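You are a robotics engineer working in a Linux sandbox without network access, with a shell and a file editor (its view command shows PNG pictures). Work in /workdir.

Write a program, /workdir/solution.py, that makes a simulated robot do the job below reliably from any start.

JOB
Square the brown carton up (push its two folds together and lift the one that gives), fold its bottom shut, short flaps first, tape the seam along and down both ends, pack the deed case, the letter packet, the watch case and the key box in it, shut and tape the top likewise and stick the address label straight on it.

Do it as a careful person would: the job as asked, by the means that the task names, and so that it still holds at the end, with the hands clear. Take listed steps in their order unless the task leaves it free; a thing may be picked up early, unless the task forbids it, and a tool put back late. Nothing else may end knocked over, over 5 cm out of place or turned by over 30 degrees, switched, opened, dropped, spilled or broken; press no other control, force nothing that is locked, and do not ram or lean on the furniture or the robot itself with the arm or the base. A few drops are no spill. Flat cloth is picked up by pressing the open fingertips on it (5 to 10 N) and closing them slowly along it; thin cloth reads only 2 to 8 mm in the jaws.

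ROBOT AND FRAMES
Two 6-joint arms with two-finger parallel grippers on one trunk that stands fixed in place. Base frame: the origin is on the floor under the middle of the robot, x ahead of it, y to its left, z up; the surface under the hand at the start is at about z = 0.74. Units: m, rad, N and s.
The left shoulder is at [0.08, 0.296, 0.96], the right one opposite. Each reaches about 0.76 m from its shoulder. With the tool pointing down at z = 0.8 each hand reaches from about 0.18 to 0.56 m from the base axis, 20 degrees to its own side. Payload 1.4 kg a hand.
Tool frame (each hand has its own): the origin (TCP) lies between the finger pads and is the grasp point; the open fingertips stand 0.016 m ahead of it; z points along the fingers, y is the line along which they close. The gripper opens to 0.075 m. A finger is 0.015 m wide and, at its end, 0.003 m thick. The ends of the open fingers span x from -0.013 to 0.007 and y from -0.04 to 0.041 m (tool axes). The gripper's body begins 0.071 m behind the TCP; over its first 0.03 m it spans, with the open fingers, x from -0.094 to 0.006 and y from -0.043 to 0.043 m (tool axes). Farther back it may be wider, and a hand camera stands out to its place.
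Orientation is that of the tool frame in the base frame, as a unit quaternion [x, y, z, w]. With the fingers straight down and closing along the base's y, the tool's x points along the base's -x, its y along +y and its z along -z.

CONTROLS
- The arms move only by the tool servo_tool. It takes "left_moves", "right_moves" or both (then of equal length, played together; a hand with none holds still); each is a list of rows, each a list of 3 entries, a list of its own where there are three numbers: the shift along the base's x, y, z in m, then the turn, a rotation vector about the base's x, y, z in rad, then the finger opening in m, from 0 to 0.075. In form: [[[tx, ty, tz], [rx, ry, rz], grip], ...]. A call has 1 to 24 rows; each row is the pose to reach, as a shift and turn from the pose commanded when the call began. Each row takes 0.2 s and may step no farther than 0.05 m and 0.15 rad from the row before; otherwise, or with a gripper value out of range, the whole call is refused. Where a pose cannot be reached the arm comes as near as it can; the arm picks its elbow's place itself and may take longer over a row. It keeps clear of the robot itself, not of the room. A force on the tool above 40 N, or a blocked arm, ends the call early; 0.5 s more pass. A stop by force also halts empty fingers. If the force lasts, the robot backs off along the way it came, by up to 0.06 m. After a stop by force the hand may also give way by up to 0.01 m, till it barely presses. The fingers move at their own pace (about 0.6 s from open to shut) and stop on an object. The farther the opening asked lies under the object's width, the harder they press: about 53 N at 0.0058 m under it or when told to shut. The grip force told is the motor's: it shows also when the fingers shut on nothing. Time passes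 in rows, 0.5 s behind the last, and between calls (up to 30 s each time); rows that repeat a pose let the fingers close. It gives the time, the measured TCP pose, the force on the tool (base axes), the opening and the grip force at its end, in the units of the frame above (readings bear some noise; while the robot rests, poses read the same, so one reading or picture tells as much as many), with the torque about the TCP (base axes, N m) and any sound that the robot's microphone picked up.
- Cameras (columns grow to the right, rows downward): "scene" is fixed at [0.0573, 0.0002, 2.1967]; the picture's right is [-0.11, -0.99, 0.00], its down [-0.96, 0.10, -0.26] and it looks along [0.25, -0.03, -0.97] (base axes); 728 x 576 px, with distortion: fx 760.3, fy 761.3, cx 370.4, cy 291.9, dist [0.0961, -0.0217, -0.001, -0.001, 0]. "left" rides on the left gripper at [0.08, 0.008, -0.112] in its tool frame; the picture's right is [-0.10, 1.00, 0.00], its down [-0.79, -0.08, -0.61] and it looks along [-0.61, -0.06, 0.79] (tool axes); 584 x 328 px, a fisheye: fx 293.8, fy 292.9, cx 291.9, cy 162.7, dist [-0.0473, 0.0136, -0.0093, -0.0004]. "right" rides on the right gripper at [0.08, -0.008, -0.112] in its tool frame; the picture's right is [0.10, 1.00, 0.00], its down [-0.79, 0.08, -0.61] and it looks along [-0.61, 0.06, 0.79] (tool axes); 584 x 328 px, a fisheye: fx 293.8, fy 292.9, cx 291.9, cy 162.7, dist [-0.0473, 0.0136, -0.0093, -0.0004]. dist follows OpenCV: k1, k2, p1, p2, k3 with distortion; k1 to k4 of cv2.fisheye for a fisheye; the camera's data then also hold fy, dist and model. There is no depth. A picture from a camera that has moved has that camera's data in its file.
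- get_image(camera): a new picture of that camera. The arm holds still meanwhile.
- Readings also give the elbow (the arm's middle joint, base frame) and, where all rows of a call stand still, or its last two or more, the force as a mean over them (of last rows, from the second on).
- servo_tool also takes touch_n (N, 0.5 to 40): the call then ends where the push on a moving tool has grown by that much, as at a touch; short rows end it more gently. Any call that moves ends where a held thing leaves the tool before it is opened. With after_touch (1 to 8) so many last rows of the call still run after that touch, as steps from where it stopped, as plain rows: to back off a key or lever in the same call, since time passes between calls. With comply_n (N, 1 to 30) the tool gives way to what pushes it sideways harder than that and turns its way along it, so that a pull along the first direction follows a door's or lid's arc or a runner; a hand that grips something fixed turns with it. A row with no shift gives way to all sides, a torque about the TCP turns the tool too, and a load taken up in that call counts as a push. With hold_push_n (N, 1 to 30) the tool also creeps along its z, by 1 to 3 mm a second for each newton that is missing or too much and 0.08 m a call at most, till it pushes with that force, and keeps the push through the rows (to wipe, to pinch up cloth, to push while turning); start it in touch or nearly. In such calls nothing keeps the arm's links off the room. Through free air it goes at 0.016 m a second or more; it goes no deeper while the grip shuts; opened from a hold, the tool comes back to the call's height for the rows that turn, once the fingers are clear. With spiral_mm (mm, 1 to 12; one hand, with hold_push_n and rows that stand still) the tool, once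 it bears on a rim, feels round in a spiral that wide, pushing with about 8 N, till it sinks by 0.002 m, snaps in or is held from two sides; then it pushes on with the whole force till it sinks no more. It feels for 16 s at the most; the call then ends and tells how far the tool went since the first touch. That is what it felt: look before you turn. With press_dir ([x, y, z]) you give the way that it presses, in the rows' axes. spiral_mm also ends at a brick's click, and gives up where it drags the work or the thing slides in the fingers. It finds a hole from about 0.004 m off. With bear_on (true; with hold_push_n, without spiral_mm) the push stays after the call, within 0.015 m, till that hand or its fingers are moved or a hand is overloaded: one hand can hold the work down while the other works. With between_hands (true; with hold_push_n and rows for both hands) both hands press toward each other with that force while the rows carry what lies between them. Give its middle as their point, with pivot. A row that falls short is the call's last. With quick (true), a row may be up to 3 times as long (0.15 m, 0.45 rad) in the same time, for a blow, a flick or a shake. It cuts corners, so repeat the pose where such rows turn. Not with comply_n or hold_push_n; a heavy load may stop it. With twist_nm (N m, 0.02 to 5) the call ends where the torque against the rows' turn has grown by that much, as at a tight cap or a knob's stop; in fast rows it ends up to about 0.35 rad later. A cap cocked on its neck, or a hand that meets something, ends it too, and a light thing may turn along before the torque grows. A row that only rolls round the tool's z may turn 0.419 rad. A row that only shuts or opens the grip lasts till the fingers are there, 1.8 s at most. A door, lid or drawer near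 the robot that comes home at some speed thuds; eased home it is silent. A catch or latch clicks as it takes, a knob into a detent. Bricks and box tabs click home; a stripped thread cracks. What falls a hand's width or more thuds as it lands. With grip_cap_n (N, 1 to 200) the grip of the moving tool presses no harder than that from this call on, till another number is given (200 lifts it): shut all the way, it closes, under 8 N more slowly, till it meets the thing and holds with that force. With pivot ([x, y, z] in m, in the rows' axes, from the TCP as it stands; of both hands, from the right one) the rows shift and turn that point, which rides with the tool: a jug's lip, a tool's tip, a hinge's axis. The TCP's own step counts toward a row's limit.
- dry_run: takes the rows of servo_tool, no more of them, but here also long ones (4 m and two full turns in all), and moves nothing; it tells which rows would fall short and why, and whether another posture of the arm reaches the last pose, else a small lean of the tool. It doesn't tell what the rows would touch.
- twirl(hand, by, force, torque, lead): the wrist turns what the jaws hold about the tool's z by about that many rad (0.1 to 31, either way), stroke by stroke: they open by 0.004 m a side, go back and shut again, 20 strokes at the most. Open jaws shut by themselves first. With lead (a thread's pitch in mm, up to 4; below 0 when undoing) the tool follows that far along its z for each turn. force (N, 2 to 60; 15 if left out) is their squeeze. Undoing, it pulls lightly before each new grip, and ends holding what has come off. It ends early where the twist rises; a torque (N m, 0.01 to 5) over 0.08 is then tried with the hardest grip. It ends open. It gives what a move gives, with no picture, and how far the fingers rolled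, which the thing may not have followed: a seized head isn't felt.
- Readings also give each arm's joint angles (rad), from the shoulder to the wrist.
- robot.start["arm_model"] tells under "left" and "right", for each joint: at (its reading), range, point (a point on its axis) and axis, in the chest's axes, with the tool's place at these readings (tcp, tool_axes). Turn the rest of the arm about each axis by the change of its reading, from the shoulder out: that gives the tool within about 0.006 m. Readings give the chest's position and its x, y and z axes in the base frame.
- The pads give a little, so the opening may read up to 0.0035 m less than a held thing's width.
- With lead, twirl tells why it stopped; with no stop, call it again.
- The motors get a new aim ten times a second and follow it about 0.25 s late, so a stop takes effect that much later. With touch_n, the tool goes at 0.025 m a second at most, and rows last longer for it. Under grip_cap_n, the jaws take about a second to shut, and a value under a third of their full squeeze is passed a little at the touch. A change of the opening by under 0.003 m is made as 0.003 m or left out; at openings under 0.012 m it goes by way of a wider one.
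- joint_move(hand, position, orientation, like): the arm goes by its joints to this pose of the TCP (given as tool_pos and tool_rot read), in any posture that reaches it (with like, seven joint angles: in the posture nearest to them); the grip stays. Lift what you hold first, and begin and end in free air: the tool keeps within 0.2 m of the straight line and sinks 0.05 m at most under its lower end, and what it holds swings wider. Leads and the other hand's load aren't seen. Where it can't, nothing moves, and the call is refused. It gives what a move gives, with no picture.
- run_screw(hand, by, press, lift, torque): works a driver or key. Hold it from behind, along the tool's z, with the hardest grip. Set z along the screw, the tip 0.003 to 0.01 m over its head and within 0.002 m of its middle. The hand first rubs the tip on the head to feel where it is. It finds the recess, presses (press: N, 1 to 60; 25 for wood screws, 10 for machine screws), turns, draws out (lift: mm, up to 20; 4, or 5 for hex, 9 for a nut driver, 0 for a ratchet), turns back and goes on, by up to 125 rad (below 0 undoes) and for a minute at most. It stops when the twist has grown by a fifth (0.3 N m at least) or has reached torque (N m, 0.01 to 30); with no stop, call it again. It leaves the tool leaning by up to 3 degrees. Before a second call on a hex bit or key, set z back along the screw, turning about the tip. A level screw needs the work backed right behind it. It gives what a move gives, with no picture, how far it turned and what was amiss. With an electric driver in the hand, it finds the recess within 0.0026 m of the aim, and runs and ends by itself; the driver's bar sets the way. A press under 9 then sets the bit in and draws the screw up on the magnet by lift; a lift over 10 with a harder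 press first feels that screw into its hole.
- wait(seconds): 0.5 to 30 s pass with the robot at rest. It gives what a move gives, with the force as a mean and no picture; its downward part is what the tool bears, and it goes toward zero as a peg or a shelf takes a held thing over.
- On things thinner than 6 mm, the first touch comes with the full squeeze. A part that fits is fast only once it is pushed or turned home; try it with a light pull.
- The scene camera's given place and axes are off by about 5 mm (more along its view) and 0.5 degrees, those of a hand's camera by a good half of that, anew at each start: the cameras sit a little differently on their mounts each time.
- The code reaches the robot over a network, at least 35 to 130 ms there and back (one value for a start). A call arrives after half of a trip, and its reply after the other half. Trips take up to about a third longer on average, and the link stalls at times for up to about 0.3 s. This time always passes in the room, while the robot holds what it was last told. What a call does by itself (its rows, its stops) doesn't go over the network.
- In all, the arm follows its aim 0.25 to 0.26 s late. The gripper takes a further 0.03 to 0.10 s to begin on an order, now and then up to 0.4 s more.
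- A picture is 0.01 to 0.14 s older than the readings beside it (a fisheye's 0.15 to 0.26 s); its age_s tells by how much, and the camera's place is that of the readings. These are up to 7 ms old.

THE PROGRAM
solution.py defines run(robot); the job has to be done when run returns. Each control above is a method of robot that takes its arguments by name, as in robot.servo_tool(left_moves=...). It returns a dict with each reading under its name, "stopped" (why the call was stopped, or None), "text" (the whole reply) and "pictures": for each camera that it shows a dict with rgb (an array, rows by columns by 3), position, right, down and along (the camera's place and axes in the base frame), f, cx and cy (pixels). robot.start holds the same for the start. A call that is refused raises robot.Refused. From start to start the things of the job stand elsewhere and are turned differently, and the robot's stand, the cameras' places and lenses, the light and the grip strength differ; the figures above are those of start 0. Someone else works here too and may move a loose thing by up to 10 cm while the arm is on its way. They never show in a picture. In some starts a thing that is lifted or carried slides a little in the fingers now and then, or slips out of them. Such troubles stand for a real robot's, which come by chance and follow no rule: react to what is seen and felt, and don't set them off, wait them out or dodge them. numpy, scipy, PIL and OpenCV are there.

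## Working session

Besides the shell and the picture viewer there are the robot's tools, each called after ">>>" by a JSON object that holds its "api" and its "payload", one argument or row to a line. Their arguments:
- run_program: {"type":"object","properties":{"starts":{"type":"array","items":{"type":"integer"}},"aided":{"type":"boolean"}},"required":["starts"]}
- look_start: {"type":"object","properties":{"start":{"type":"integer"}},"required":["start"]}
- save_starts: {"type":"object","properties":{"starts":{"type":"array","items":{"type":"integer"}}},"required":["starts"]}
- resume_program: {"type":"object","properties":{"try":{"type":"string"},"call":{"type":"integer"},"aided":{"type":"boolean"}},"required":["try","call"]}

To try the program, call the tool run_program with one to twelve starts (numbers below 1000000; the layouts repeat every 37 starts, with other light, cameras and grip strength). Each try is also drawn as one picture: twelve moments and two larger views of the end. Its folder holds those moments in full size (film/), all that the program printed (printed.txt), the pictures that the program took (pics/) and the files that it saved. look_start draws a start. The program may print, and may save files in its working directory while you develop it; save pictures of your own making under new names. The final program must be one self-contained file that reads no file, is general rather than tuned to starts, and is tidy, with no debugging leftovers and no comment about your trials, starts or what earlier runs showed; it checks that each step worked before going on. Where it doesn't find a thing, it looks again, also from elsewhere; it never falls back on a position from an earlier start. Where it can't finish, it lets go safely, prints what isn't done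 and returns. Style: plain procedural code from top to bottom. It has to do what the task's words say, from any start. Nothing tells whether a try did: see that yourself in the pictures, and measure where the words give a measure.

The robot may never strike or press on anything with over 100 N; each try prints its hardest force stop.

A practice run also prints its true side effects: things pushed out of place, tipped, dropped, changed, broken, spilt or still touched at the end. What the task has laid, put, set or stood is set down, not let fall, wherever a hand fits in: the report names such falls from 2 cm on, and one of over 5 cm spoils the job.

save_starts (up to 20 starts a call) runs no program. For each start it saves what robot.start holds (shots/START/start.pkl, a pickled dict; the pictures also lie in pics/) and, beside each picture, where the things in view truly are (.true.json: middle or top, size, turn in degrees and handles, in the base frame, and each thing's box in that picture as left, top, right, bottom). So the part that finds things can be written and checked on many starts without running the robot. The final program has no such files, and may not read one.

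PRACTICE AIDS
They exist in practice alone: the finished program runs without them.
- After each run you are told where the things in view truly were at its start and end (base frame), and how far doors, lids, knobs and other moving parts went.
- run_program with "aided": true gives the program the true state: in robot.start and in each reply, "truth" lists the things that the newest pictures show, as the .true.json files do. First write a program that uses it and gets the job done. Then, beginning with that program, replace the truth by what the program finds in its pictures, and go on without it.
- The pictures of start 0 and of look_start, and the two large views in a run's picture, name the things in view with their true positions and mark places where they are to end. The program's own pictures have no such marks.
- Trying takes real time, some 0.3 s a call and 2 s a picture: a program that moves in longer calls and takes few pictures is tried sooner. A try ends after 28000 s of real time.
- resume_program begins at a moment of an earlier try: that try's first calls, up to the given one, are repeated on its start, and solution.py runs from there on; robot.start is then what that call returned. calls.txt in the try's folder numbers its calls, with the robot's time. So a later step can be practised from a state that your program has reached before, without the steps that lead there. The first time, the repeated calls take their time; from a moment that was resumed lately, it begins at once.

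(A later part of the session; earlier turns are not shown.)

>>> {"api": "run_program", "payload": {
  "starts": [187,188,189,190,191,192,193,194,195,196]
}}

```text
start 187: the program ran to its end; ended at 1052 s after 586 calls; force stops 0; side effects: none; picture: runs/162_start187/film.png
truly, at the start (base frame, m): deed case middle [0.571, -0.465, 0.758], turned -89.0 degrees; brown carton inside top [0.425, 0.057, 0.823], turned -105.0 degrees; letter packet middle [0.454, 0.282, 0.752], turned -26.0 degrees; watch case middle [0.384, 0.458, 0.756], turned -155.0 degrees; key box middle [0.695, 0.185, 0.753], turned -110.0 degrees; address label middle [0.596, 0.388, 0.815], turned -121.0 degrees; brown carton back bottom flap middle [0.339, -0.086, 0.751], turned to 0.0 degrees (shut 90.0, open 0.0); brown carton back wall middle [0.428, -0.109, 0.751], turned to 178.0 degrees (shut 90.0, open 0.0); brown carton left bottom flap middle [0.393, 0.106, 0.748], turned to 0.0 degrees (shut 90.0, open 0.0); brown carton front bottom flap middle [0.379, 0.069, 0.742], turned to 0.0 degrees (shut 90.0, open 0.0); brown carton left wall middle [0.478, 0.085, 0.748], turned to 2.0 degrees (shut 90.0, open 0.0); brown carton back top flap middle [0.516, -0.132, 0.751], turned to 0.0 degrees (shut 90.0, open 0.0); brown carton left top flap middle [0.563, 0.063, 0.748], turned to 0.0 degrees (shut 90.0, open 0.0); brown carton front top flap middle [0.556, 0.023, 0.742], turned to 0.0 degrees (shut 90.0, open 0.0); label feeder middle [0.618, 0.374, 0.777], turned -121.0 degrees; red tape gun middle [0.573, -0.261, 0.769], turned 10.0 degrees
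truly, at the end (base frame, m): brown carton middle [0.485, 0.002, 0.792], turned -90.0 degrees; address label middle [0.435, -0.002, 0.845], turned 179.0 degrees
truly, parts that move: brown carton back bottom flap turns from 90 (shut) to 0 (open) degrees: 0 at the start, -2.8 to 90.3 on the way, 90 at the end; brown carton back wall turns from 90 (shut) to 0 (open) degrees: 178 at the start, 87.4 to 178 on the way, 91.7 at the end; brown carton left bottom flap turns from 90 (shut) to 0 (open) degrees: 0 at the start, -11.4 to 96.2 on the way, 89.7 at the end; brown carton front bottom flap turns from 90 (shut) to 0 (open) degrees: 0 at the start, -0.9 to 90.3 on the way, 90 at the end; brown carton left wall turns from 90 (shut) to 0 (open) degrees: 2 at the start, 2 to 92.6 on the way, 88.3 at the end; brown carton back top flap turns from 90 (shut) to 0 (open) degrees: 0 at the start, -0.6 to 90.3 on the way, 90.3 at the end; brown carton left top flap turns from 90 (shut) to 0 (open) degrees: 0 at the start, -1 to 172 on the way, 99.4 at the end; brown carton front top flap turns from 90 (shut) to 0 (open) degrees: 0 at the start, -4 to 90.3 on the way, 90.3 at the end
The carton is packed, taped and labelled.

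start 188: the program ran to its end; ended at 1035 s after 600 calls; force stops 0; side effects: none; picture: runs/162_start188/film.png
truly, at the start (base frame, m): brown carton middle [0.475, 0.04, 0.742], turned -90.0 degrees; deed case middle [0.533, -0.534, 0.758], turned 45.0 degrees; brown carton inside top [0.43, 0.04, 0.823], turned -90.0 degrees; letter packet middle [0.381, 0.304, 0.752], turned -106.0 degrees; watch case middle [0.468, 0.435, 0.756], turned 67.0 degrees; key box middle [0.654, 0.092, 0.753], turned -161.0 degrees; address label middle [0.59, 0.28, 0.815], turned -90.0 degrees; brown carton left bottom flap middle [0.388, 0.08, 0.748], turned to 0.0 degrees (shut 90.0, open 0.0); brown carton front bottom flap middle [0.384, 0.04, 0.742], turned to 0.0 degrees (shut 90.0, open 0.0); brown carton back bottom flap middle [0.384, -0.12, 0.751], turned to 0.0 degrees (shut 90.0, open 0.0); brown carton left wall middle [0.475, 0.08, 0.748], turned to 2.0 degrees (shut 90.0, open 0.0); brown carton back wall middle [0.475, -0.12, 0.751], turned to 178.0 degrees (shut 90.0, open 0.0); brown carton left top flap middle [0.562, 0.08, 0.748], turned to 0.0 degrees (shut 90.0, open 0.0); label feeder middle [0.616, 0.28, 0.777], turned -90.0 degrees; brown carton front top flap middle [0.566, 0.04, 0.742], turned to 0.0 degrees (shut 90.0, open 0.0); brown carton back top flap middle [0.566, -0.12, 0.751], turned to 0.0 degrees (shut 90.0, open 0.0)
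truly, at the end (base frame, m): brown carton middle [0.496, 0.005, 0.792], turned -89.0 degrees; address label middle [0.449, 0.002, 0.845], turned -178.0 degrees
truly, parts that move: brown carton left bottom flap turns from 90 (shut) to 0 (open) degrees: 0 at the start, -11.5 to 100.6 on the way, 89.7 at the end; brown carton front bottom flap turns from 90 (shut) to 0 (open) degrees: 0 at the start, -0.5 to 90.3 on the way, 90 at the end; brown carton back bottom flap turns from 90 (shut) to 0 (open) degrees: 0 at the start, -3 to 90.3 on the way, 90 at the end; brown carton left wall turns from 90 (shut) to 0 (open) degrees: 2 at the start, 2 to 92.4 on the way, 89.1 at the end; brown carton back wall turns from 90 (shut) to 0 (open) degrees: 178 at the start, 87.6 to 178 on the way, 90.9 at the end; brown carton left top flap turns from 90 (shut) to 0 (open) degrees: 0 at the start, -1 to 172 on the way, 99 at the end; brown carton front top flap turns from 90 (shut) to 0 (open) degrees: 0 at the start, -5.5 to 90.3 on the way, 90.3 at the end; brown carton back top flap turns from 90 (shut) to 0 (open) degrees: 0 at the start, -0.8 to 90.4 on the way, 90.3 at the end
At 516 s: trying again, because the deed case is not rightly between the fingers.
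The carton is packed, taped and labelled.

start 189: the program ran to its end; ended at 1286 s after 770 calls; force stops 0; side effects: none; picture: runs/162_start189/film.png
truly, at the start (base frame, m): brown carton middle [0.475, 0.04, 0.742], turned -90.0 degrees; deed case middle [0.449, -0.537, 0.758], turned 128.0 degrees; brown carton inside top [0.43, 0.04, 0.823], turned -90.0 degrees; letter packet middle [0.463, 0.424, 0.752], turned -90.0 degrees; watch case middle [0.558, 0.398, 0.756], turned 126.0 degrees; key box middle [0.33, 0.316, 0.753], turned 23.0 degrees; address label middle [0.59, 0.28, 0.815], turned -90.0 degrees; red tape gun middle [0.504, -0.348, 0.769], turned 5.0 degrees; brown carton right bottom flap middle [0.388, -0.16, 0.745], turned to -0.0 degrees (shut 90.0, open 0.0); brown carton back bottom flap middle [0.384, -0.12, 0.751], turned to 0.0 degrees (shut 90.0, open 0.0); brown carton back wall middle [0.475, -0.12, 0.751], turned to 178.0 degrees (shut 90.0, open 0.0)
truly, at the end (base frame, m): brown carton middle [0.485, -0.003, 0.792], turned -92.0 degrees; address label middle [0.438, -0.002, 0.845], turned 179.0 degrees
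truly, parts that move: brown carton right bottom flap turns from 90 (shut) to 0 (open) degrees: -0 at the start, -0 to 172 on the way, 89.7 at the end; brown carton back bottom flap turns from 90 (shut) to 0 (open) degrees: 0 at the start, -3 to 90.4 on the way, 90 at the end; brown carton back wall turns from 90 (shut) to 0 (open) degrees: 178 at the start, 87.7 to 178 on the way, 91.1 at the end; brown carton left bottom flap turns from 90 (shut) to 0 (open) degrees: 0 at the start, -11.5 to 100.4 on the way, 89.7 at the end; brown carton left wall turns from 90 (shut) to 0 (open) degrees: 2 at the start, 2 to 92.3 on the way, 88.9 at the end; brown carton front bottom flap turns from 90 (shut) to 0 (open) degrees: 0 at the start, -0.5 to 90.3 on the way, 90 at the end; brown carton left top flap turns from 90 (shut) to 0 (open) degrees: 0 at the start, -0.9 to 172 on the way, 100.1 at the end; brown carton front top flap turns from 90 (shut) to 0 (open) degrees: 0 at the start, -7.7 to 90.3 on the way, 90.3 at the end
At 417 s: trying again, because a thing has slipped out of the right hand.
At 438 s: trying again, because the gun's handle is not between the fingers.
At 459 s: trying again, because the gun's handle is not between the fingers.
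At 689 s: trying again, because the watch case is not rightly between the fingers.
At 713 s: trying again, because the watch case is not rightly between the fingers.
At 737 s: trying again, because the watch case is not rightly between the fingers.
At 760 s: trying again, because the watch case is not rightly between the fingers.
At 785 s: trying again, because the watch case is not rightly between the fingers.
The carton is packed, taped and labelled.

start 190: the program ran to its end; ended at 387 s after 252 calls; force stops 0; side effects: none; picture: runs/162_start190/film.png
truly, at the start (base frame, m): brown carton middle [0.324, 0.049, 0.742], turned -73.0 degrees; deed case middle [0.342, -0.482, 0.758], turned -20.0 degrees; brown carton inside top [0.281, 0.036, 0.823], turned -73.0 degrees; letter packet middle [0.328, 0.337, 0.752], turned 70.0 degrees; watch case middle [0.454, 0.481, 0.756], turned -164.0 degrees; key box middle [0.46, 0.266, 0.753], turned -80.0 degrees; address label middle [0.559, 0.338, 0.815], turned -99.0 degrees; brown carton front bottom flap middle [0.236, 0.023, 0.742], turned to 0.0 degrees (shut 90.0, open 0.0); brown carton left bottom flap middle [0.228, 0.062, 0.748], turned to 0.0 degrees (shut 90.0, open 0.0); brown carton back bottom flap middle [0.283, -0.13, 0.751], turned to 0.0 degrees (shut 90.0, open 0.0); brown carton left wall middle [0.312, 0.088, 0.748], turned to 2.0 degrees (shut 90.0, open 0.0); brown carton back wall middle [0.37, -0.104, 0.751], turned to 178.0 degrees (shut 90.0, open 0.0); brown carton front top flap middle [0.411, 0.076, 0.742], turned to 0.0 degrees (shut 90.0, open 0.0); brown carton left top flap middle [0.396, 0.113, 0.748], turned to 0.0 degrees (shut 90.0, open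 0.0); brown carton back top flap middle [0.457, -0.077, 0.751], turned to 0.0 degrees (shut 90.0, open 0.0); label feeder middle [0.585, 0.334, 0.777], turned -99.0 degrees
truly, at the end (base frame, m): brown carton middle [0.486, 0.009, 0.871], turned -129.0 degrees; deed case middle [0.342, -0.482, 0.758], turned -20.0 degrees; brown carton inside top [0.55, -0.043, 0.916], turned -129.0 degrees; letter packet middle [0.328, 0.337, 0.752], turned 70.0 degrees; watch case middle [0.454, 0.481, 0.756], turned -164.0 degrees; key box middle [0.461, 0.271, 0.753], turned -81.0 degrees; address label middle [0.559, 0.338, 0.815], turned -99.0 degrees; red tape gun middle [0.507, -0.455, 0.769], turned 59.0 degrees
truly, parts that move: brown carton front bottom flap turns from 90 (shut) to 0 (open) degrees: 0 at the start, -4.6 to 14.6 on the way, 1.2 at the end; brown carton left bottom flap turns from 90 (shut) to 0 (open) degrees: 0 at the start, -11.5 to 114 on the way, 84.6 at the end; brown carton back bottom flap turns from 90 (shut) to 0 (open) degrees: 0 at the start, -3.4 to 83 on the way, 45.6 at the end; brown carton left wall turns from 90 (shut) to 0 (open) degrees: 2 at the start, 2 to 92.9 on the way, 87.6 at the end; brown carton back wall turns from 90 (shut) to 0 (open) degrees: 178 at the start, 87.1 to 178 on the way, 92.4 at the end; brown carton front top flap turns from 90 (shut) to 0 (open) degrees: 0 at the start, -13.4 to 2.9 on the way, -0.4 at the end; brown carton left top flap turns from 90 (shut) to 0 (open) degrees: 0 at the start, -1.4 to 1.5 on the way, 1.5 at the end; brown carton back top flap turns from 90 (shut) to 0 (open) degrees: 0 at the start, -0.1 to 1.4 on the way, 0.5 at the end
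At 169 s: trying again, because the left arm fell short.
At 271 s: trying again, because the carton is not to be seen as it should stand.
At 311 s: trying again, because the roller does not run as it should.
At 332 s: trying again, because the carton is not to be seen as it should stand.
At 344 s: trying again, because the carton is not to be seen as it should stand.
At 354 s: trying again, because the carton is not to be seen as it should stand.
At 365 s: trying again, because the carton is not to be seen as it should stand.
Stopped because the carton is not to be seen as it should stand. Not done: tape the bottom, turn the carton over, pack the goods, fold the top shut, tape the top, stick the label on, put the tape gun back.

start 191: the program ran to its end; ended at 1065 s after 615 calls; force stops 0; side effects: none; picture: runs/162_start191/film.png
truly, at the start (base frame, m): brown carton middle [0.491, -0.001, 0.742], turned -72.0 degrees; deed case middle [0.507, -0.527, 0.758], turned -158.0 degrees; brown carton inside top [0.448, -0.014, 0.823], turned -72.0 degrees; letter packet middle [0.335, 0.188, 0.752], turned -64.0 degrees; watch case middle [0.513, 0.419, 0.756], turned 107.0 degrees; key box middle [0.455, 0.288, 0.753], turned 99.0 degrees; address label middle [0.63, 0.279, 0.815], turned -112.0 degrees; brown carton left bottom flap middle [0.395, 0.011, 0.748], turned to 0.0 degrees (shut 90.0, open 0.0); brown carton front bottom flap middle [0.404, -0.029, 0.742], turned to 0.0 degrees (shut 90.0, open 0.0); brown carton back bottom flap middle [0.453, -0.181, 0.751], turned to 0.0 degrees (shut 90.0, open 0.0); brown carton left wall middle [0.478, 0.038, 0.748], turned to 2.0 degrees (shut 90.0, open 0.0); brown carton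 back wall middle [0.54, -0.153, 0.751], turned to 178.0 degrees (shut 90.0, open 0.0); brown carton left top flap middle [0.562, 0.064, 0.748], turned to 0.0 degrees (shut 90.0, open 0.0); brown carton front top flap middle [0.578, 0.027, 0.742], turned to 0.0 degrees (shut 90.0, open 0.0); brown carton back top flap middle [0.627, -0.125, 0.751], turned to 0.0 degrees (shut 90.0, open 0.0)
truly, at the end (base frame, m): brown carton middle [0.49, 0.001, 0.792], turned -92.0 degrees; address label middle [0.441, -0.002, 0.845], turned 178.0 degrees
truly, parts that move: brown carton left bottom flap turns from 90 (shut) to 0 (open) degrees: 0 at the start, -11.7 to 99.9 on the way, 89.7 at the end; brown carton front bottom flap turns from 90 (shut) to 0 (open) degrees: 0 at the start, -0.7 to 90.3 on the way, 90 at the end; brown carton back bottom flap turns from 90 (shut) to 0 (open) degrees: 0 at the start, -2.9 to 90.3 on the way, 90 at the end; brown carton left wall turns from 90 (shut) to 0 (open) degrees: 2 at the start, 2 to 92.3 on the way, 88.4 at the end; brown carton back wall turns from 90 (shut) to 0 (open) degrees: 178 at the start, 87.7 to 178 on the way, 91.6 at the end; brown carton left top flap turns from 90 (shut) to 0 (open) degrees: 0 at the start, -0.7 to 172 on the way, 99.5 at the end; brown carton front top flap turns from 90 (shut) to 0 (open) degrees: 0 at the start, -4.7 to 90.3 on the way, 90.3 at the end; brown carton back top flap turns from 90 (shut) to 0 (open) degrees: 0 at the start, -0.4 to 90.3 on the way, 90.3 at the end
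At 90 s: trying again, because the deed case is not rightly between the fingers.
The carton is packed, taped and labelled.

start 192: the program ran to its end; ended at 1121 s after 624 calls; force stops 0; side effects: none; picture: runs/162_start192/film.png
truly, at the start (base frame, m): brown carton middle [0.482, 0.15, 0.742], turned -69.0 degrees; deed case middle [0.534, -0.458, 0.758], turned 14.0 degrees; brown carton inside top [0.44, 0.134, 0.823], turned -69.0 degrees; letter packet middle [0.465, 0.372, 0.752], turned 34.0 degrees; watch case middle [0.445, 0.5, 0.756], turned -46.0 degrees; key box middle [0.639, 0.29, 0.753], turned 50.0 degrees; address label middle [0.732, 0.355, 0.815], turned -85.0 degrees; brown carton back bottom flap middle [0.453, -0.032, 0.751], turned to 0.0 degrees (shut 90.0, open 0.0); brown carton left bottom flap middle [0.386, 0.157, 0.748], turned to 0.0 degrees (shut 90.0, open 0.0); brown carton left wall middle [0.468, 0.188, 0.748], turned to 2.0 degrees (shut 90.0, open 0.0); brown carton front bottom flap middle [0.396, 0.118, 0.742], turned to 0.0 degrees (shut 90.0, open 0.0); brown carton left top flap middle [0.549, 0.219, 0.748], turned to 0.0 degrees (shut 90.0, open 0.0); brown carton back wall middle [0.538, 0.001, 0.751], turned to 178.0 degrees (shut 90.0, open 0.0); brown carton front top flap middle [0.567, 0.183, 0.742], turned to 0.0 degrees (shut 90.0, open 0.0); brown carton back top flap middle [0.624, 0.033, 0.751], turned to 0.0 degrees (shut 90.0, open 0.0); red tape gun middle [0.596, -0.216, 0.769], turned 21.0 degrees
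truly, at the end (base frame, m): brown carton middle [0.502, 0.001, 0.792], turned -90.0 degrees; address label middle [0.458, 0.006, 0.845], turned -179.0 degrees
truly, parts that move: brown carton back bottom flap turns from 90 (shut) to 0 (open) degrees: 0 at the start, -2.9 to 90.3 on the way, 90 at the end; brown carton left bottom flap turns from 90 (shut) to 0 (open) degrees: 0 at the start, -10.7 to 97.7 on the way, 89.7 at the end; brown carton left wall turns from 90 (shut) to 0 (open) degrees: 2 at the start, 2 to 92.4 on the way, 88.6 at the end; brown carton front bottom flap turns from 90 (shut) to 0 (open) degrees: 0 at the start, -0.9 to 90.3 on the way, 90 at the end; brown carton left top flap turns from 90 (shut) to 0 (open) degrees: 0 at the start, -0.9 to 172 on the way, 99.7 at the end; brown carton back wall turns from 90 (shut) to 0 (open) degrees: 178 at the start, 87.6 to 178 on the way, 91.4 at the end; brown carton front top flap turns from 90 (shut) to 0 (open) degrees: 0 at the start, -2.9 to 90.3 on the way, 90.3 at the end; brown carton back top flap turns from 90 (shut) to 0 (open) degrees: 0 at the start, -0.9 to 90.4 on the way, 90.2 at the end
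The carton is packed, taped and labelled.

start 193: the program crashed; ended at 425 s after 264 calls; force stops 1, the hardest at 40 N; side effects: none; picture: runs/162_start193/film.png
truly, at the start (base frame, m): deed case middle [0.641, -0.36, 0.758], turned -175.0 degrees; brown carton inside top [0.451, 0.209, 0.823], turned -103.0 degrees; letter packet middle [0.402, 0.409, 0.752], turned -43.0 degrees; watch case middle [0.617, 0.595, 0.756], turned -44.0 degrees; key box middle [0.425, 0.534, 0.753], turned -173.0 degrees; address label middle [0.694, 0.437, 0.815], turned -107.0 degrees; brown carton back bottom flap middle [0.37, 0.064, 0.751], turned to 0.0 degrees (shut 90.0, open 0.0); brown carton left bottom flap middle [0.419, 0.258, 0.748], turned to 0.0 degrees (shut 90.0, open 0.0); brown carton front bottom flap middle [0.406, 0.22, 0.742], turned to 0.0 degrees (shut 90.0, open 0.0); brown carton left wall middle [0.504, 0.238, 0.748], turned to 2.0 degrees (shut 90.0, open 0.0); brown carton back wall middle [0.459, 0.043, 0.751], turned to 178.0 degrees (shut 90.0, open 0.0); brown carton left top flap middle [0.589, 0.218, 0.748], turned to 0.0 degrees (shut 90.0, open 0.0); brown carton back top flap middle [0.548, 0.023, 0.751], turned to 0.0 degrees (shut 90.0, open 0.0); brown carton front top flap middle [0.584, 0.178, 0.742], turned to 0.0 degrees (shut 90.0, open 0.0); label feeder middle [0.718, 0.43, 0.777], turned -107.0 degrees; red tape gun middle [0.558, -0.172, 0.769], turned 12.0 degrees
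truly, at the end (base frame, m): brown carton middle [0.381, -0.081, 0.871], turned -44.0 degrees; deed case middle [0.39, -0.427, 0.758], turned -107.0 degrees; brown carton inside top [0.437, -0.022, 0.916], turned -44.0 degrees; letter packet middle [0.402, 0.409, 0.752], turned -43.0 degrees; watch case middle [0.617, 0.595, 0.756], turned -44.0 degrees; key box middle [0.425, 0.534, 0.753], turned -173.0 degrees; address label middle [0.694, 0.437, 0.815], turned -107.0 degrees; brown carton back bottom flap middle [0.47, 0.004, 0.922], turned to 90.3 degrees (shut 90.0, open 0.0); brown carton back wall middle [0.498, 0.033, 0.871], turned to 91.9 degrees (shut 90.0, open 0.0); brown carton right bottom flap middle [0.499, -0.08, 0.912], turned to 98.8 degrees (shut 90.0, open 0.0); brown carton left bottom flap middle [0.38, 0.031, 0.918], turned to 90.0 degrees (shut 90.0, open 0.0); brown carton front bottom flap middle [0.409, -0.052, 0.922], turned to 90.3 degrees (shut 90.0, open 0.0); brown carton right wall middle [0.527, -0.109, 0.871], turned to 88.1 degrees (shut 90.0, open 0.0); brown carton back top flap middle [0.498, 0.032, 0.78], turned to 0.9 degrees (shut 90.0, open 0.0); brown carton left wall middle [0.352, 0.061, 0.871], turned to 88.1 degrees (shut 90.0, open 0.0); brown carton left top flap middle [0.351, 0.061, 0.784], turned to -1.1 degrees (shut 90.0, open 0.0)
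truly, parts that move: brown carton back bottom flap turns from 90 (shut) to 0 (open) degrees: 0 at the start, -2.8 to 90.4 on the way, 90.3 at the end; brown carton left bottom flap turns from 90 (shut) to 0 (open) degrees: 0 at the start, -10.6 to 99.1 on the way, 90 at the end; brown carton front bottom flap turns from 90 (shut) to 0 (open) degrees: 0 at the start, -0.5 to 90.3 on the way, 90.3 at the end; brown carton left wall turns from 90 (shut) to 0 (open) degrees: 2 at the start, 2 to 92.4 on the way, 88.1 at the end; brown carton back wall turns from 90 (shut) to 0 (open) degrees: 178 at the start, 87.6 to 178 on the way, 91.9 at the end; brown carton left top flap turns from 90 (shut) to 0 (open) degrees: 0 at the start, -1.1 to 0 on the way, -1.1 at the end; brown carton back top flap turns from 90 (shut) to 0 (open) degrees: 0 at the start, 0 to 11.4 on the way, 0.9 at the end; brown carton front top flap turns from 90 (shut) to 0 (open) degrees: 0 at the start, -3.5 to 1.7 on the way, -0.2 at the end
At 378 s: trying again, because stopped in row 16 (right hand): the arm was blocked; the commanded pose is now the measured one.
At 391 s: trying again, because stopped in row 3 (right hand): the force on the tool passed its limit at 40 N (the readings are from after the stop); the commanded pose is now the measured one.
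At 403 s: trying again, because stopped in row 9 (right hand): the arm was blocked; the commanded pose is now the measured one.
Traceback (most recent call last):
  File "solution.py", line 2342, in run
    step()
    ~~~~^^
  File "solution.py", line 2333, in <lambda>
    ("tape the bottom", lambda: tape_seam(ONE_END_SHUT)),
                                ~~~~~~~~~^^^^^^^^^^^^^^
  File "solution.py", line 1835, in tape_seam
    persist(turn_to, STATE["work spot"] + np.pi * Z, height)
    ~~~~~~~^^^^^^^^^^^^^^^^^^^^^^^^^^^^^^^^^^^^^^^^^^^^^^^^^
  File "solution.py", line 446, in persist
    return step(*arguments)
  File "solution.py", line 1253, in turn_to
    carry_carton(turning(start, end, height - 0.025), end, tube(height))
    ~~~~~~~~~~~~^^^^^^^^^^^^^^^^^^^^^^^^^^^^^^^^^^^^^^^^^^^^^^^^^^^^^^^^
  File "solution.py", line 1218, in carry_carton
    locate_carton(body)
    ~~~~~~~~~~~~~^^^^^^
  File "solution.py", line 793, in locate_carton
    raise Trouble("the carton is not to be seen as it should stand")
<run_path>.Trouble: the carton is not to be seen as it should stand

During handling of the above exception, another exception occurred:

Traceback (most recent call last):
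  File "solution.py", line 2344, in run
    give_up()
    ~~~~~~~^^
  File "solution.py", line 2322, in give_up
    step()
    ~~~~^^
  File "solution.py", line 405, in park
    travel({hand: park_pose(hand) for hand in hands})
    ~~~~~~^^^^^^^^^^^^^^^^^^^^^^^^^^^^^^^^^^^^^^^^^^^
  File "solution.py", line 378, in travel
    paths[hand] = route(hand, goals[hand], balls[other_hand(hand)], pace)
                  ~~~~~^^^^^^^^^^^^^^^^^^^^^^^^^^^^^^^^^^^^^^^^^^^^^^^^^^
  File "solution.py", line 363, in route
    halts = [first + (last - first) * t + random.normal(0, spread, 6) * [0.6, 0.6, 0.6, 1, 1, 1]
                      ~~~~~^~~~~~~
TypeError: unsupported operand type(s) for -: 'float' and 'NoneType'

start 194: the program ran to its end; ended at 1122 s after 630 calls; force stops 0; side effects: none; picture: runs/162_start194/film.png
truly, at the start (base frame, m): brown carton middle [0.448, 0.008, 0.742], turned -64.0 degrees; deed case middle [0.487, -0.527, 0.758], turned -163.0 degrees; brown carton inside top [0.408, -0.011, 0.823], turned -64.0 degrees; letter packet middle [0.438, 0.268, 0.752], turned -125.0 degrees; watch case middle [0.45, 0.386, 0.756], turned 7.0 degrees; key box middle [0.678, -0.003, 0.753], turned 156.0 degrees; address label middle [0.582, 0.276, 0.815], turned -90.0 degrees; brown carton front bottom flap middle [0.366, -0.031, 0.742], turned to 0.0 degrees (shut 90.0, open 0.0); brown carton left bottom flap middle [0.352, 0.007, 0.748], turned to 0.0 degrees (shut 90.0, open 0.0); brown carton back bottom flap middle [0.435, -0.175, 0.751], turned to 0.0 degrees (shut 90.0, open 0.0); brown carton left wall middle [0.431, 0.045, 0.748], turned to 2.0 degrees (shut 90.0, open 0.0); brown carton left top flap middle [0.509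, 0.083, 0.748], turned to 0.0 degrees (shut 90.0, open 0.0); brown carton back wall middle [0.517, -0.136, 0.751], turned to 178.0 degrees (shut 90.0, open 0.0); brown carton front top flap middle [0.53, 0.048, 0.742], turned to 0.0 degrees (shut 90.0, open 0.0); label feeder middle [0.608, 0.276, 0.777], turned -90.0 degrees; brown carton back top flap middle [0.6, -0.096, 0.751], turned to 0.0 degrees (shut 90.0, open 0.0)
truly, at the end (base frame, m): brown carton middle [0.488, 0.043, 0.792], turned -92.0 degrees; address label middle [0.442, 0.04, 0.845], turned 179.0 degrees
truly, parts that move: brown carton front bottom flap turns from 90 (shut) to 0 (open) degrees: 0 at the start, -1 to 90.3 on the way, 90 at the end; brown carton left bottom flap turns from 90 (shut) to 0 (open) degrees: 0 at the start, -11.1 to 100.8 on the way, 89.7 at the end; brown carton back bottom flap turns from 90 (shut) to 0 (open) degrees: 0 at the start, -3.2 to 90.3 on the way, 90 at the end; brown carton left wall turns from 90 (shut) to 0 (open) degrees: 2 at the start, 2 to 93.3 on the way, 87.7 at the end; brown carton left top flap turns from 90 (shut) to 0 (open) degrees: 0 at the start, -1 to 172 on the way, 100 at the end; brown carton back wall turns from 90 (shut) to 0 (open) degrees: 178 at the start, 86.7 to 178 on the way, 92.3 at the end; brown carton front top flap turns from 90 (shut) to 0 (open) degrees: 0 at the start, -4.3 to 90.3 on the way, 90.3 at the end; brown carton back top flap turns from 90 (shut) to 0 (open) degrees: 0 at the start, -0.7 to 90.3 on the way, 90.3 at the end
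The carton is packed, taped and labelled.

start 195: the program ran to its end; ended at 683 s after 399 calls; force stops 0; side effects: none; picture: runs/162_start195/film.png
truly, at the start (base frame, m): brown carton middle [0.339, 0.169, 0.742], turned -86.0 degrees; deed case middle [0.324, -0.368, 0.758], turned 10.0 degrees; brown carton inside top [0.295, 0.165, 0.823], turned -86.0 degrees; letter packet middle [0.312, 0.374, 0.752], turned 112.0 degrees; watch case middle [0.355, 0.524, 0.756], turned 170.0 degrees; key box middle [0.556, 0.214, 0.753], turned -72.0 degrees; address label middle [0.456, 0.473, 0.815], turned -91.0 degrees; brown carton back bottom flap middle [0.26, 0.003, 0.751], turned to 0.0 degrees (shut 90.0, open 0.0); brown carton back wall middle [0.351, 0.009, 0.751], turned to 178.0 degrees (shut 90.0, open 0.0); brown carton front bottom flap middle [0.248, 0.162, 0.742], turned to 0.0 degrees (shut 90.0, open 0.0); brown carton back top flap middle [0.442, 0.016, 0.751], turned to 0.0 degrees (shut 90.0, open 0.0); brown carton left bottom flap middle [0.249, 0.202, 0.748], turned to 0.0 degrees (shut 90.0, open 0.0); brown carton left wall middle [0.336, 0.209, 0.748], turned to 2.0 degrees (shut 90.0, open 0.0); brown carton front top flap middle [0.43, 0.175, 0.742], turned to 0.0 degrees (shut 90.0, open 0.0); brown carton left top flap middle [0.424, 0.215, 0.748], turned to 0.0 degrees (shut 90.0, open 0.0); red tape gun middle [0.43, -0.175, 0.769], turned 13.0 degrees
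truly, at the end (base frame, m): brown carton middle [0.308, 0.005, 0.792], turned 89.0 degrees; deed case middle [0.429, 0.043, 0.765], turned 87.0 degrees; brown carton inside top [0.39, 0.003, 0.748], turned 89.0 degrees; letter packet middle [0.312, 0.374, 0.752], turned 112.0 degrees; watch case middle [0.355, 0.524, 0.756], turned 170.0 degrees; key box middle [0.561, 0.301, 0.753], turned -72.0 degrees; address label middle [0.456, 0.473, 0.815], turned -91.0 degrees; label feeder middle [0.482, 0.472, 0.777], turned -91.0 degrees
truly, parts that move: brown carton back bottom flap turns from 90 (shut) to 0 (open) degrees: 0 at the start, -2.5 to 90.3 on the way, 90.3 at the end; brown carton back wall turns from 90 (shut) to 0 (open) degrees: 178 at the start, 87.7 to 178 on the way, 91.5 at the end; brown carton front bottom flap turns from 90 (shut) to 0 (open) degrees: 0 at the start, -0.7 to 90.3 on the way, 90.2 at the end; brown carton back top flap turns from 90 (shut) to 0 (open) degrees: 0 at the start, 0 to 1.6 on the way, 0.6 at the end; brown carton left bottom flap turns from 90 (shut) to 0 (open) degrees: 0 at the start, -10.7 to 97.8 on the way, 90 at the end; brown carton left wall turns from 90 (shut) to 0 (open) degrees: 2 at the start, 2 to 92.3 on the way, 88.5 at the end; brown carton front top flap turns from 90 (shut) to 0 (open) degrees: 0 at the start, -3.3 to 2.3 on the way, 0.5 at the end; brown carton left top flap turns from 90 (shut) to 0 (open) degrees: 0 at the start, -0.9 to 0 on the way, -0.7 at the end
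At 581 s: trying again, because the letter packet has been moved.
At 597 s: trying again, because the letter packet has been moved.
At 612 s: trying again, because the letter packet has been moved.
At 627 s: trying again, because the letter packet has been moved.
At 642 s: trying again, because the letter packet is gone.
At 658 s: trying again, because the letter packet has been moved.
Stopped because the letter packet has been moved. Not done: pack the goods, fold the top shut, tape the top, stick the label on, put the tape gun back.

start 196: the program ran to its end; ended at 573 s after 347 calls; force stops 0; side effects: none; picture: runs/162_start196/film.png
truly, at the start (base frame, m): brown carton middle [0.374, 0.173, 0.742], turned -84.0 degrees; deed case middle [0.646, -0.389, 0.758], turned 168.0 degrees; brown carton inside top [0.33, 0.168, 0.823], turned -84.0 degrees; letter packet middle [0.379, 0.392, 0.752], turned 106.0 degrees; watch case middle [0.39, 0.554, 0.756], turned -64.0 degrees; key box middle [0.496, 0.358, 0.753], turned -74.0 degrees; address label middle [0.597, 0.359, 0.815], turned -109.0 degrees; brown carton back bottom flap middle [0.3, 0.004, 0.751], turned to 0.0 degrees (shut 90.0, open 0.0); brown carton back wall middle [0.391, 0.014, 0.751], turned to 178.0 degrees (shut 90.0, open 0.0); brown carton front bottom flap middle [0.284, 0.163, 0.742], turned to 0.0 degrees (shut 90.0, open 0.0); brown carton left bottom flap middle [0.283, 0.204, 0.748], turned to 0.0 degrees (shut 90.0, open 0.0); brown carton left wall middle [0.37, 0.213, 0.748], turned to 2.0 degrees (shut 90.0, open 0.0); brown carton back top flap middle [0.482, 0.023, 0.751], turned to 0.0 degrees (shut 90.0, open 0.0); brown carton left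 top flap middle [0.457, 0.222, 0.748], turned to 0.0 degrees (shut 90.0, open 0.0); brown carton front top flap middle [0.465, 0.182, 0.742], turned to 0.0 degrees (shut 90.0, open 0.0); label feeder middle [0.622, 0.35, 0.777], turned -109.0 degrees
truly, at the end (base frame, m): brown carton middle [0.491, -0.003, 0.871], turned 91.0 degrees; deed case middle [0.56, -0.427, 0.758], turned -123.0 degrees; brown carton inside top [0.41, -0.004, 0.916], turned 91.0 degrees; letter packet middle [0.379, 0.392, 0.752], turned 106.0 degrees; watch case middle [0.39, 0.554, 0.756], turned -64.0 degrees; key box middle [0.496, 0.358, 0.753], turned -74.0 degrees; address label middle [0.597, 0.359, 0.815], turned -109.0 degrees; red tape gun middle [0.439, -0.502, 0.785], turned 86.0 degrees
truly, parts that move: brown carton back bottom flap turns from 90 (shut) to 0 (open) degrees: 0 at the start, -2.7 to 90.3 on the way, 90.3 at the end; brown carton back wall turns from 90 (shut) to 0 (open) degrees: 178 at the start, 87.7 to 178 on the way, 92.4 at the end; brown carton front bottom flap turns from 90 (shut) to 0 (open) degrees: 0 at the start, -0.5 to 90.3 on the way, 90.3 at the end; brown carton left bottom flap turns from 90 (shut) to 0 (open) degrees: 0 at the start, -10.7 to 101.3 on the way, 90 at the end; brown carton left wall turns from 90 (shut) to 0 (open) degrees: 2 at the start, 2 to 92.3 on the way, 87.6 at the end; brown carton back top flap turns from 90 (shut) to 0 (open) degrees: 0 at the start, -0.1 to 4.8 on the way, 0.7 at the end; brown carton left top flap turns from 90 (shut) to 0 (open) degrees: 0 at the start, -0.9 to 0 on the way, 0 at the end; brown carton front top flap turns from 90 (shut) to 0 (open) degrees: 0 at the start, -3.1 to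 1.7 on the way, 1.4 at the end
At 98 s: trying again, because a thing has slipped out of the right hand.
At 446 s: trying again, because a thing has slipped out of the right hand.
At 466 s: trying again, because the gun's handle is not between the fingers.
At 486 s: trying again, because the gun's handle is not between the fingers.
At 503 s: trying again, because the gun's handle is not between the fingers.
At 521 s: trying again, because the gun's handle is not between the fingers.
At 540 s: trying again, because the gun's handle is not between the fingers.
Stopped because the gun's handle is not between the fingers. Not done: tape the bottom, turn the carton over, pack the goods, fold the top shut, tape the top, stick the label on, put the tape gun back.
```

```bash
cd /workdir; cat dev/at.py; python3 dev/at.py 162_start190 120 315 4 0.5; sed -n '/ 1[5-9][0-9]\.[0-9] s/p' runs/162_start190/calls.txt | tr '\n' ';' | sed 's/ s servo_tool/s/g; s/ s get_image/ I/g'
```

```text
"""at.py RUN t0 t1 [cols] [scale] [camera]: pictures that the program took between two times -> v/a.png"""
import sys,glob,json,numpy as np,cv2,os
from PIL import Image
d=glob.glob('/workdir/runs/%s*'%sys.argv[1])[0]; t0,t1=map(float,sys.argv[2:4]); cols=int(sys.argv[4]) if len(sys.argv)>4 else 3; k=float(sys.argv[5]) if len(sys.argv)>5 else .8
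times=[float(l.split()[1]) for l in open(d+'/calls.txt') if 'get_image' in l]
pics=[f for f in sorted(glob.glob(d+'/pics/*.png')) if not os.path.basename(f).startswith('000_')]
print(len(times),len(pics))
ims=[]
for t,f in zip(times,pics):
    if t0<=t<=t1 and (len(sys.argv)<7 or sys.argv[6] in f):
        im=np.array(Image.open(f).convert('RGB')); im=cv2.resize(im,None,fx=584*k/im.shape[1],fy=584*k/im.shape[1],interpolation=cv2.INTER_AREA)
        cv2.putText(im,'%s t%.0f'%(os.path.basename(f)[:-4],t),(2,12),0,.45,(255,255,0)); ims.append(im); print(os.path.basename(f)[:-4],round(t),end=' | ')
H=max(i.shape[0] for i in ims); W=max(i.shape[1] for i in ims); ims=[np.pad(i,((0,H-i.shape[0]),(0,W-i.shape[1]),(0,0))) for i in ims]
ims+=[ims[0]*0]*(-len(ims)%cols); Image.fromarray(np.vstack([np.hstack(ims[i:i+cols]) for i in range(0,len(ims),cols)])).save('/workdir/v/a.png')
64 64
097_scene 128 | 100_scene 133 | 101_scene 133 | 102_right 133 | 113_scene 149 | 132_scene 182 | 133_scene 182 | 136_scene 187 | 184_scene 261 | 186_scene 266 | 189_right 271 | 190_scene 271 | 194_scene 275 | 196_scene 278 | 199_right 283 | 200_scene 283 | 201_scene 283 | 203_scene 286 | 207_right 292 | 214_right 303 | 98 150.1s;99 155.7s;100 157.3s;101 158.8s;102 159.6s;103 162.2s;104 163.0s;105 167.8s;106 169.3s;107 171.4 s wait;108 172.7s;109 174.6s;110 175.4s;111 177.3s;112 182.2s;113 182.2 I;114 182.3 I;115 183.3s;116 186.9s;117 187.0 I;118 188.6s;119 189.8s;120 193.1s;121 194.1s;122 195.4s;123 196.8s;124 197.6s;125 199.4s;
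```

View /workdir/v/a.png

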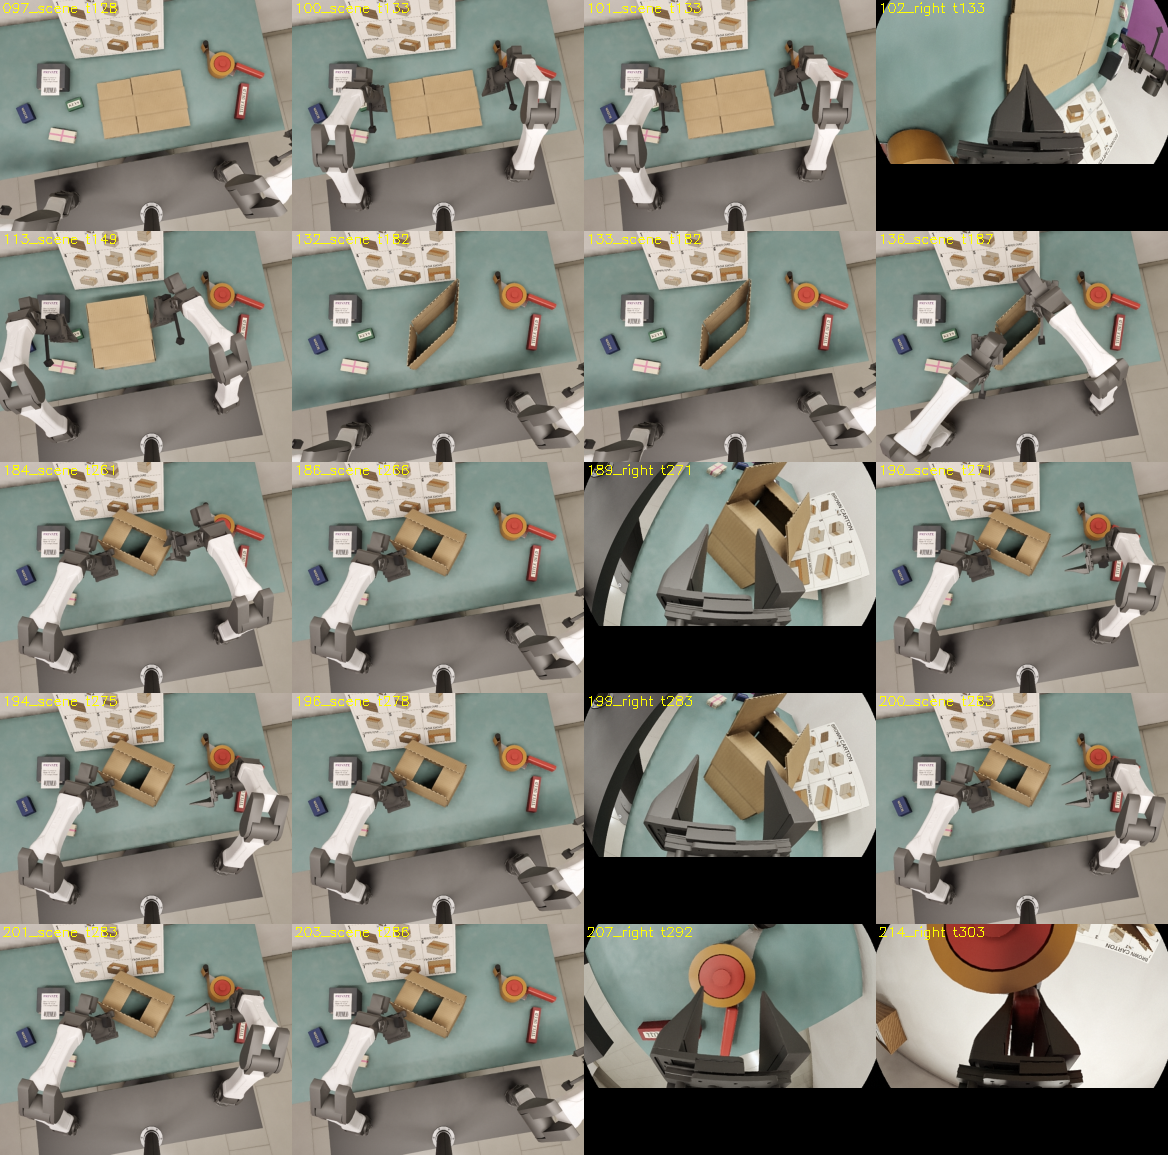

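```bash
cd /workdir; python3 dev/at.py 162_start193 350 430 4 0.5; sed -n '/ 3[6-9][0-9]\.[0-9] s/p' runs/162_start193/calls.txt | tr '\n' ';' | sed 's/ s servo_tool/s/g; s/ s get_image/ I/g'; ls runs/162_start193/film runs/162_start190/film | tr '\n' ' '
```

```text
59 59
240_right 354 | 241_scene 354 | 244_scene 360 | 247_scene 369 | 255_scene 385 | 258_scene 387 | 266_scene 398 | 274_scene 410 | 277_scene 412 | 280_scene 414 | 282_scene 415 | 285_left 418 | 288_right 420 | 289_scene 420 | 216 364.3s;217 368.8s;218 368.8 I;219 369.6s;220 373.2s;221 377.5s;222 379.5 s wait;223 380.8s;224 383.1s;225 385.3s;226 385.3 I;227 386.4s;228 387.1s;229 387.2 I;230 389.4s;231 390.6s;232 392.7 s wait;233 393.9s;234 395.9s;235 397.2s;236 398.1s;237 398.1 I;238 399.2s;runs/162_start190/film: 00_0s.png 01_42s.png 02_89s.png 03_129s.png 04_177s.png 05_248s.png 06_278s.png 07_319s.png 08_336s.png 09_350s.png 10_365s.png 11_387s.png  runs/162_start193/film: 00_0s.png 01_42s.png 02_74s.png 03_111s.png 04_146s.png 05_191s.png 06_258s.png 07_338s.png 08_354s.png 09_387s.png 10_412s.png 11_425s.png 
```

View /workdir/v/a.png

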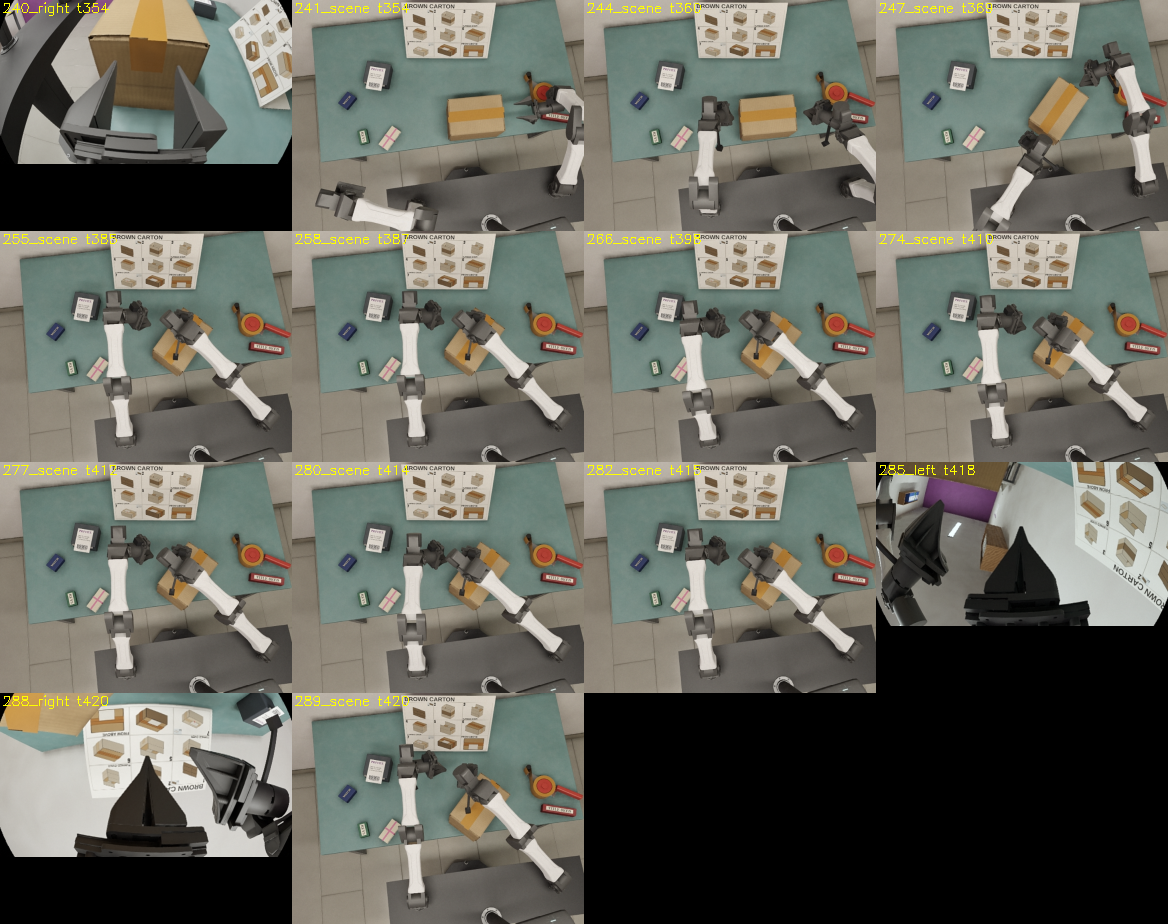

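```bash
cd /workdir; python3 dev/at.py 162_start195 570 645 4 0.5; cp v/a.png v/b.png;  python3 dev/at.py 162_start196 440 505 4 0.5
```

```text
97 97
347_scene 571 | 348_scene 571 | 353_left 581 | 359_scene 590 | 364_left 597 | 370_scene 605 | 375_left 612 | 381_scene 620 | 386_left 627 | 392_scene 634 | 397_left 642 | 398_scene 642 | 82 82
294_scene 455 | 298_right 462 | 299_scene 462 | 306_scene 472 | 307_scene 472 | 309_scene 476 | 313_right 482 | 320_scene 491 | 321_scene 491 | 323_scene 494 | 327_right 499 | 
```

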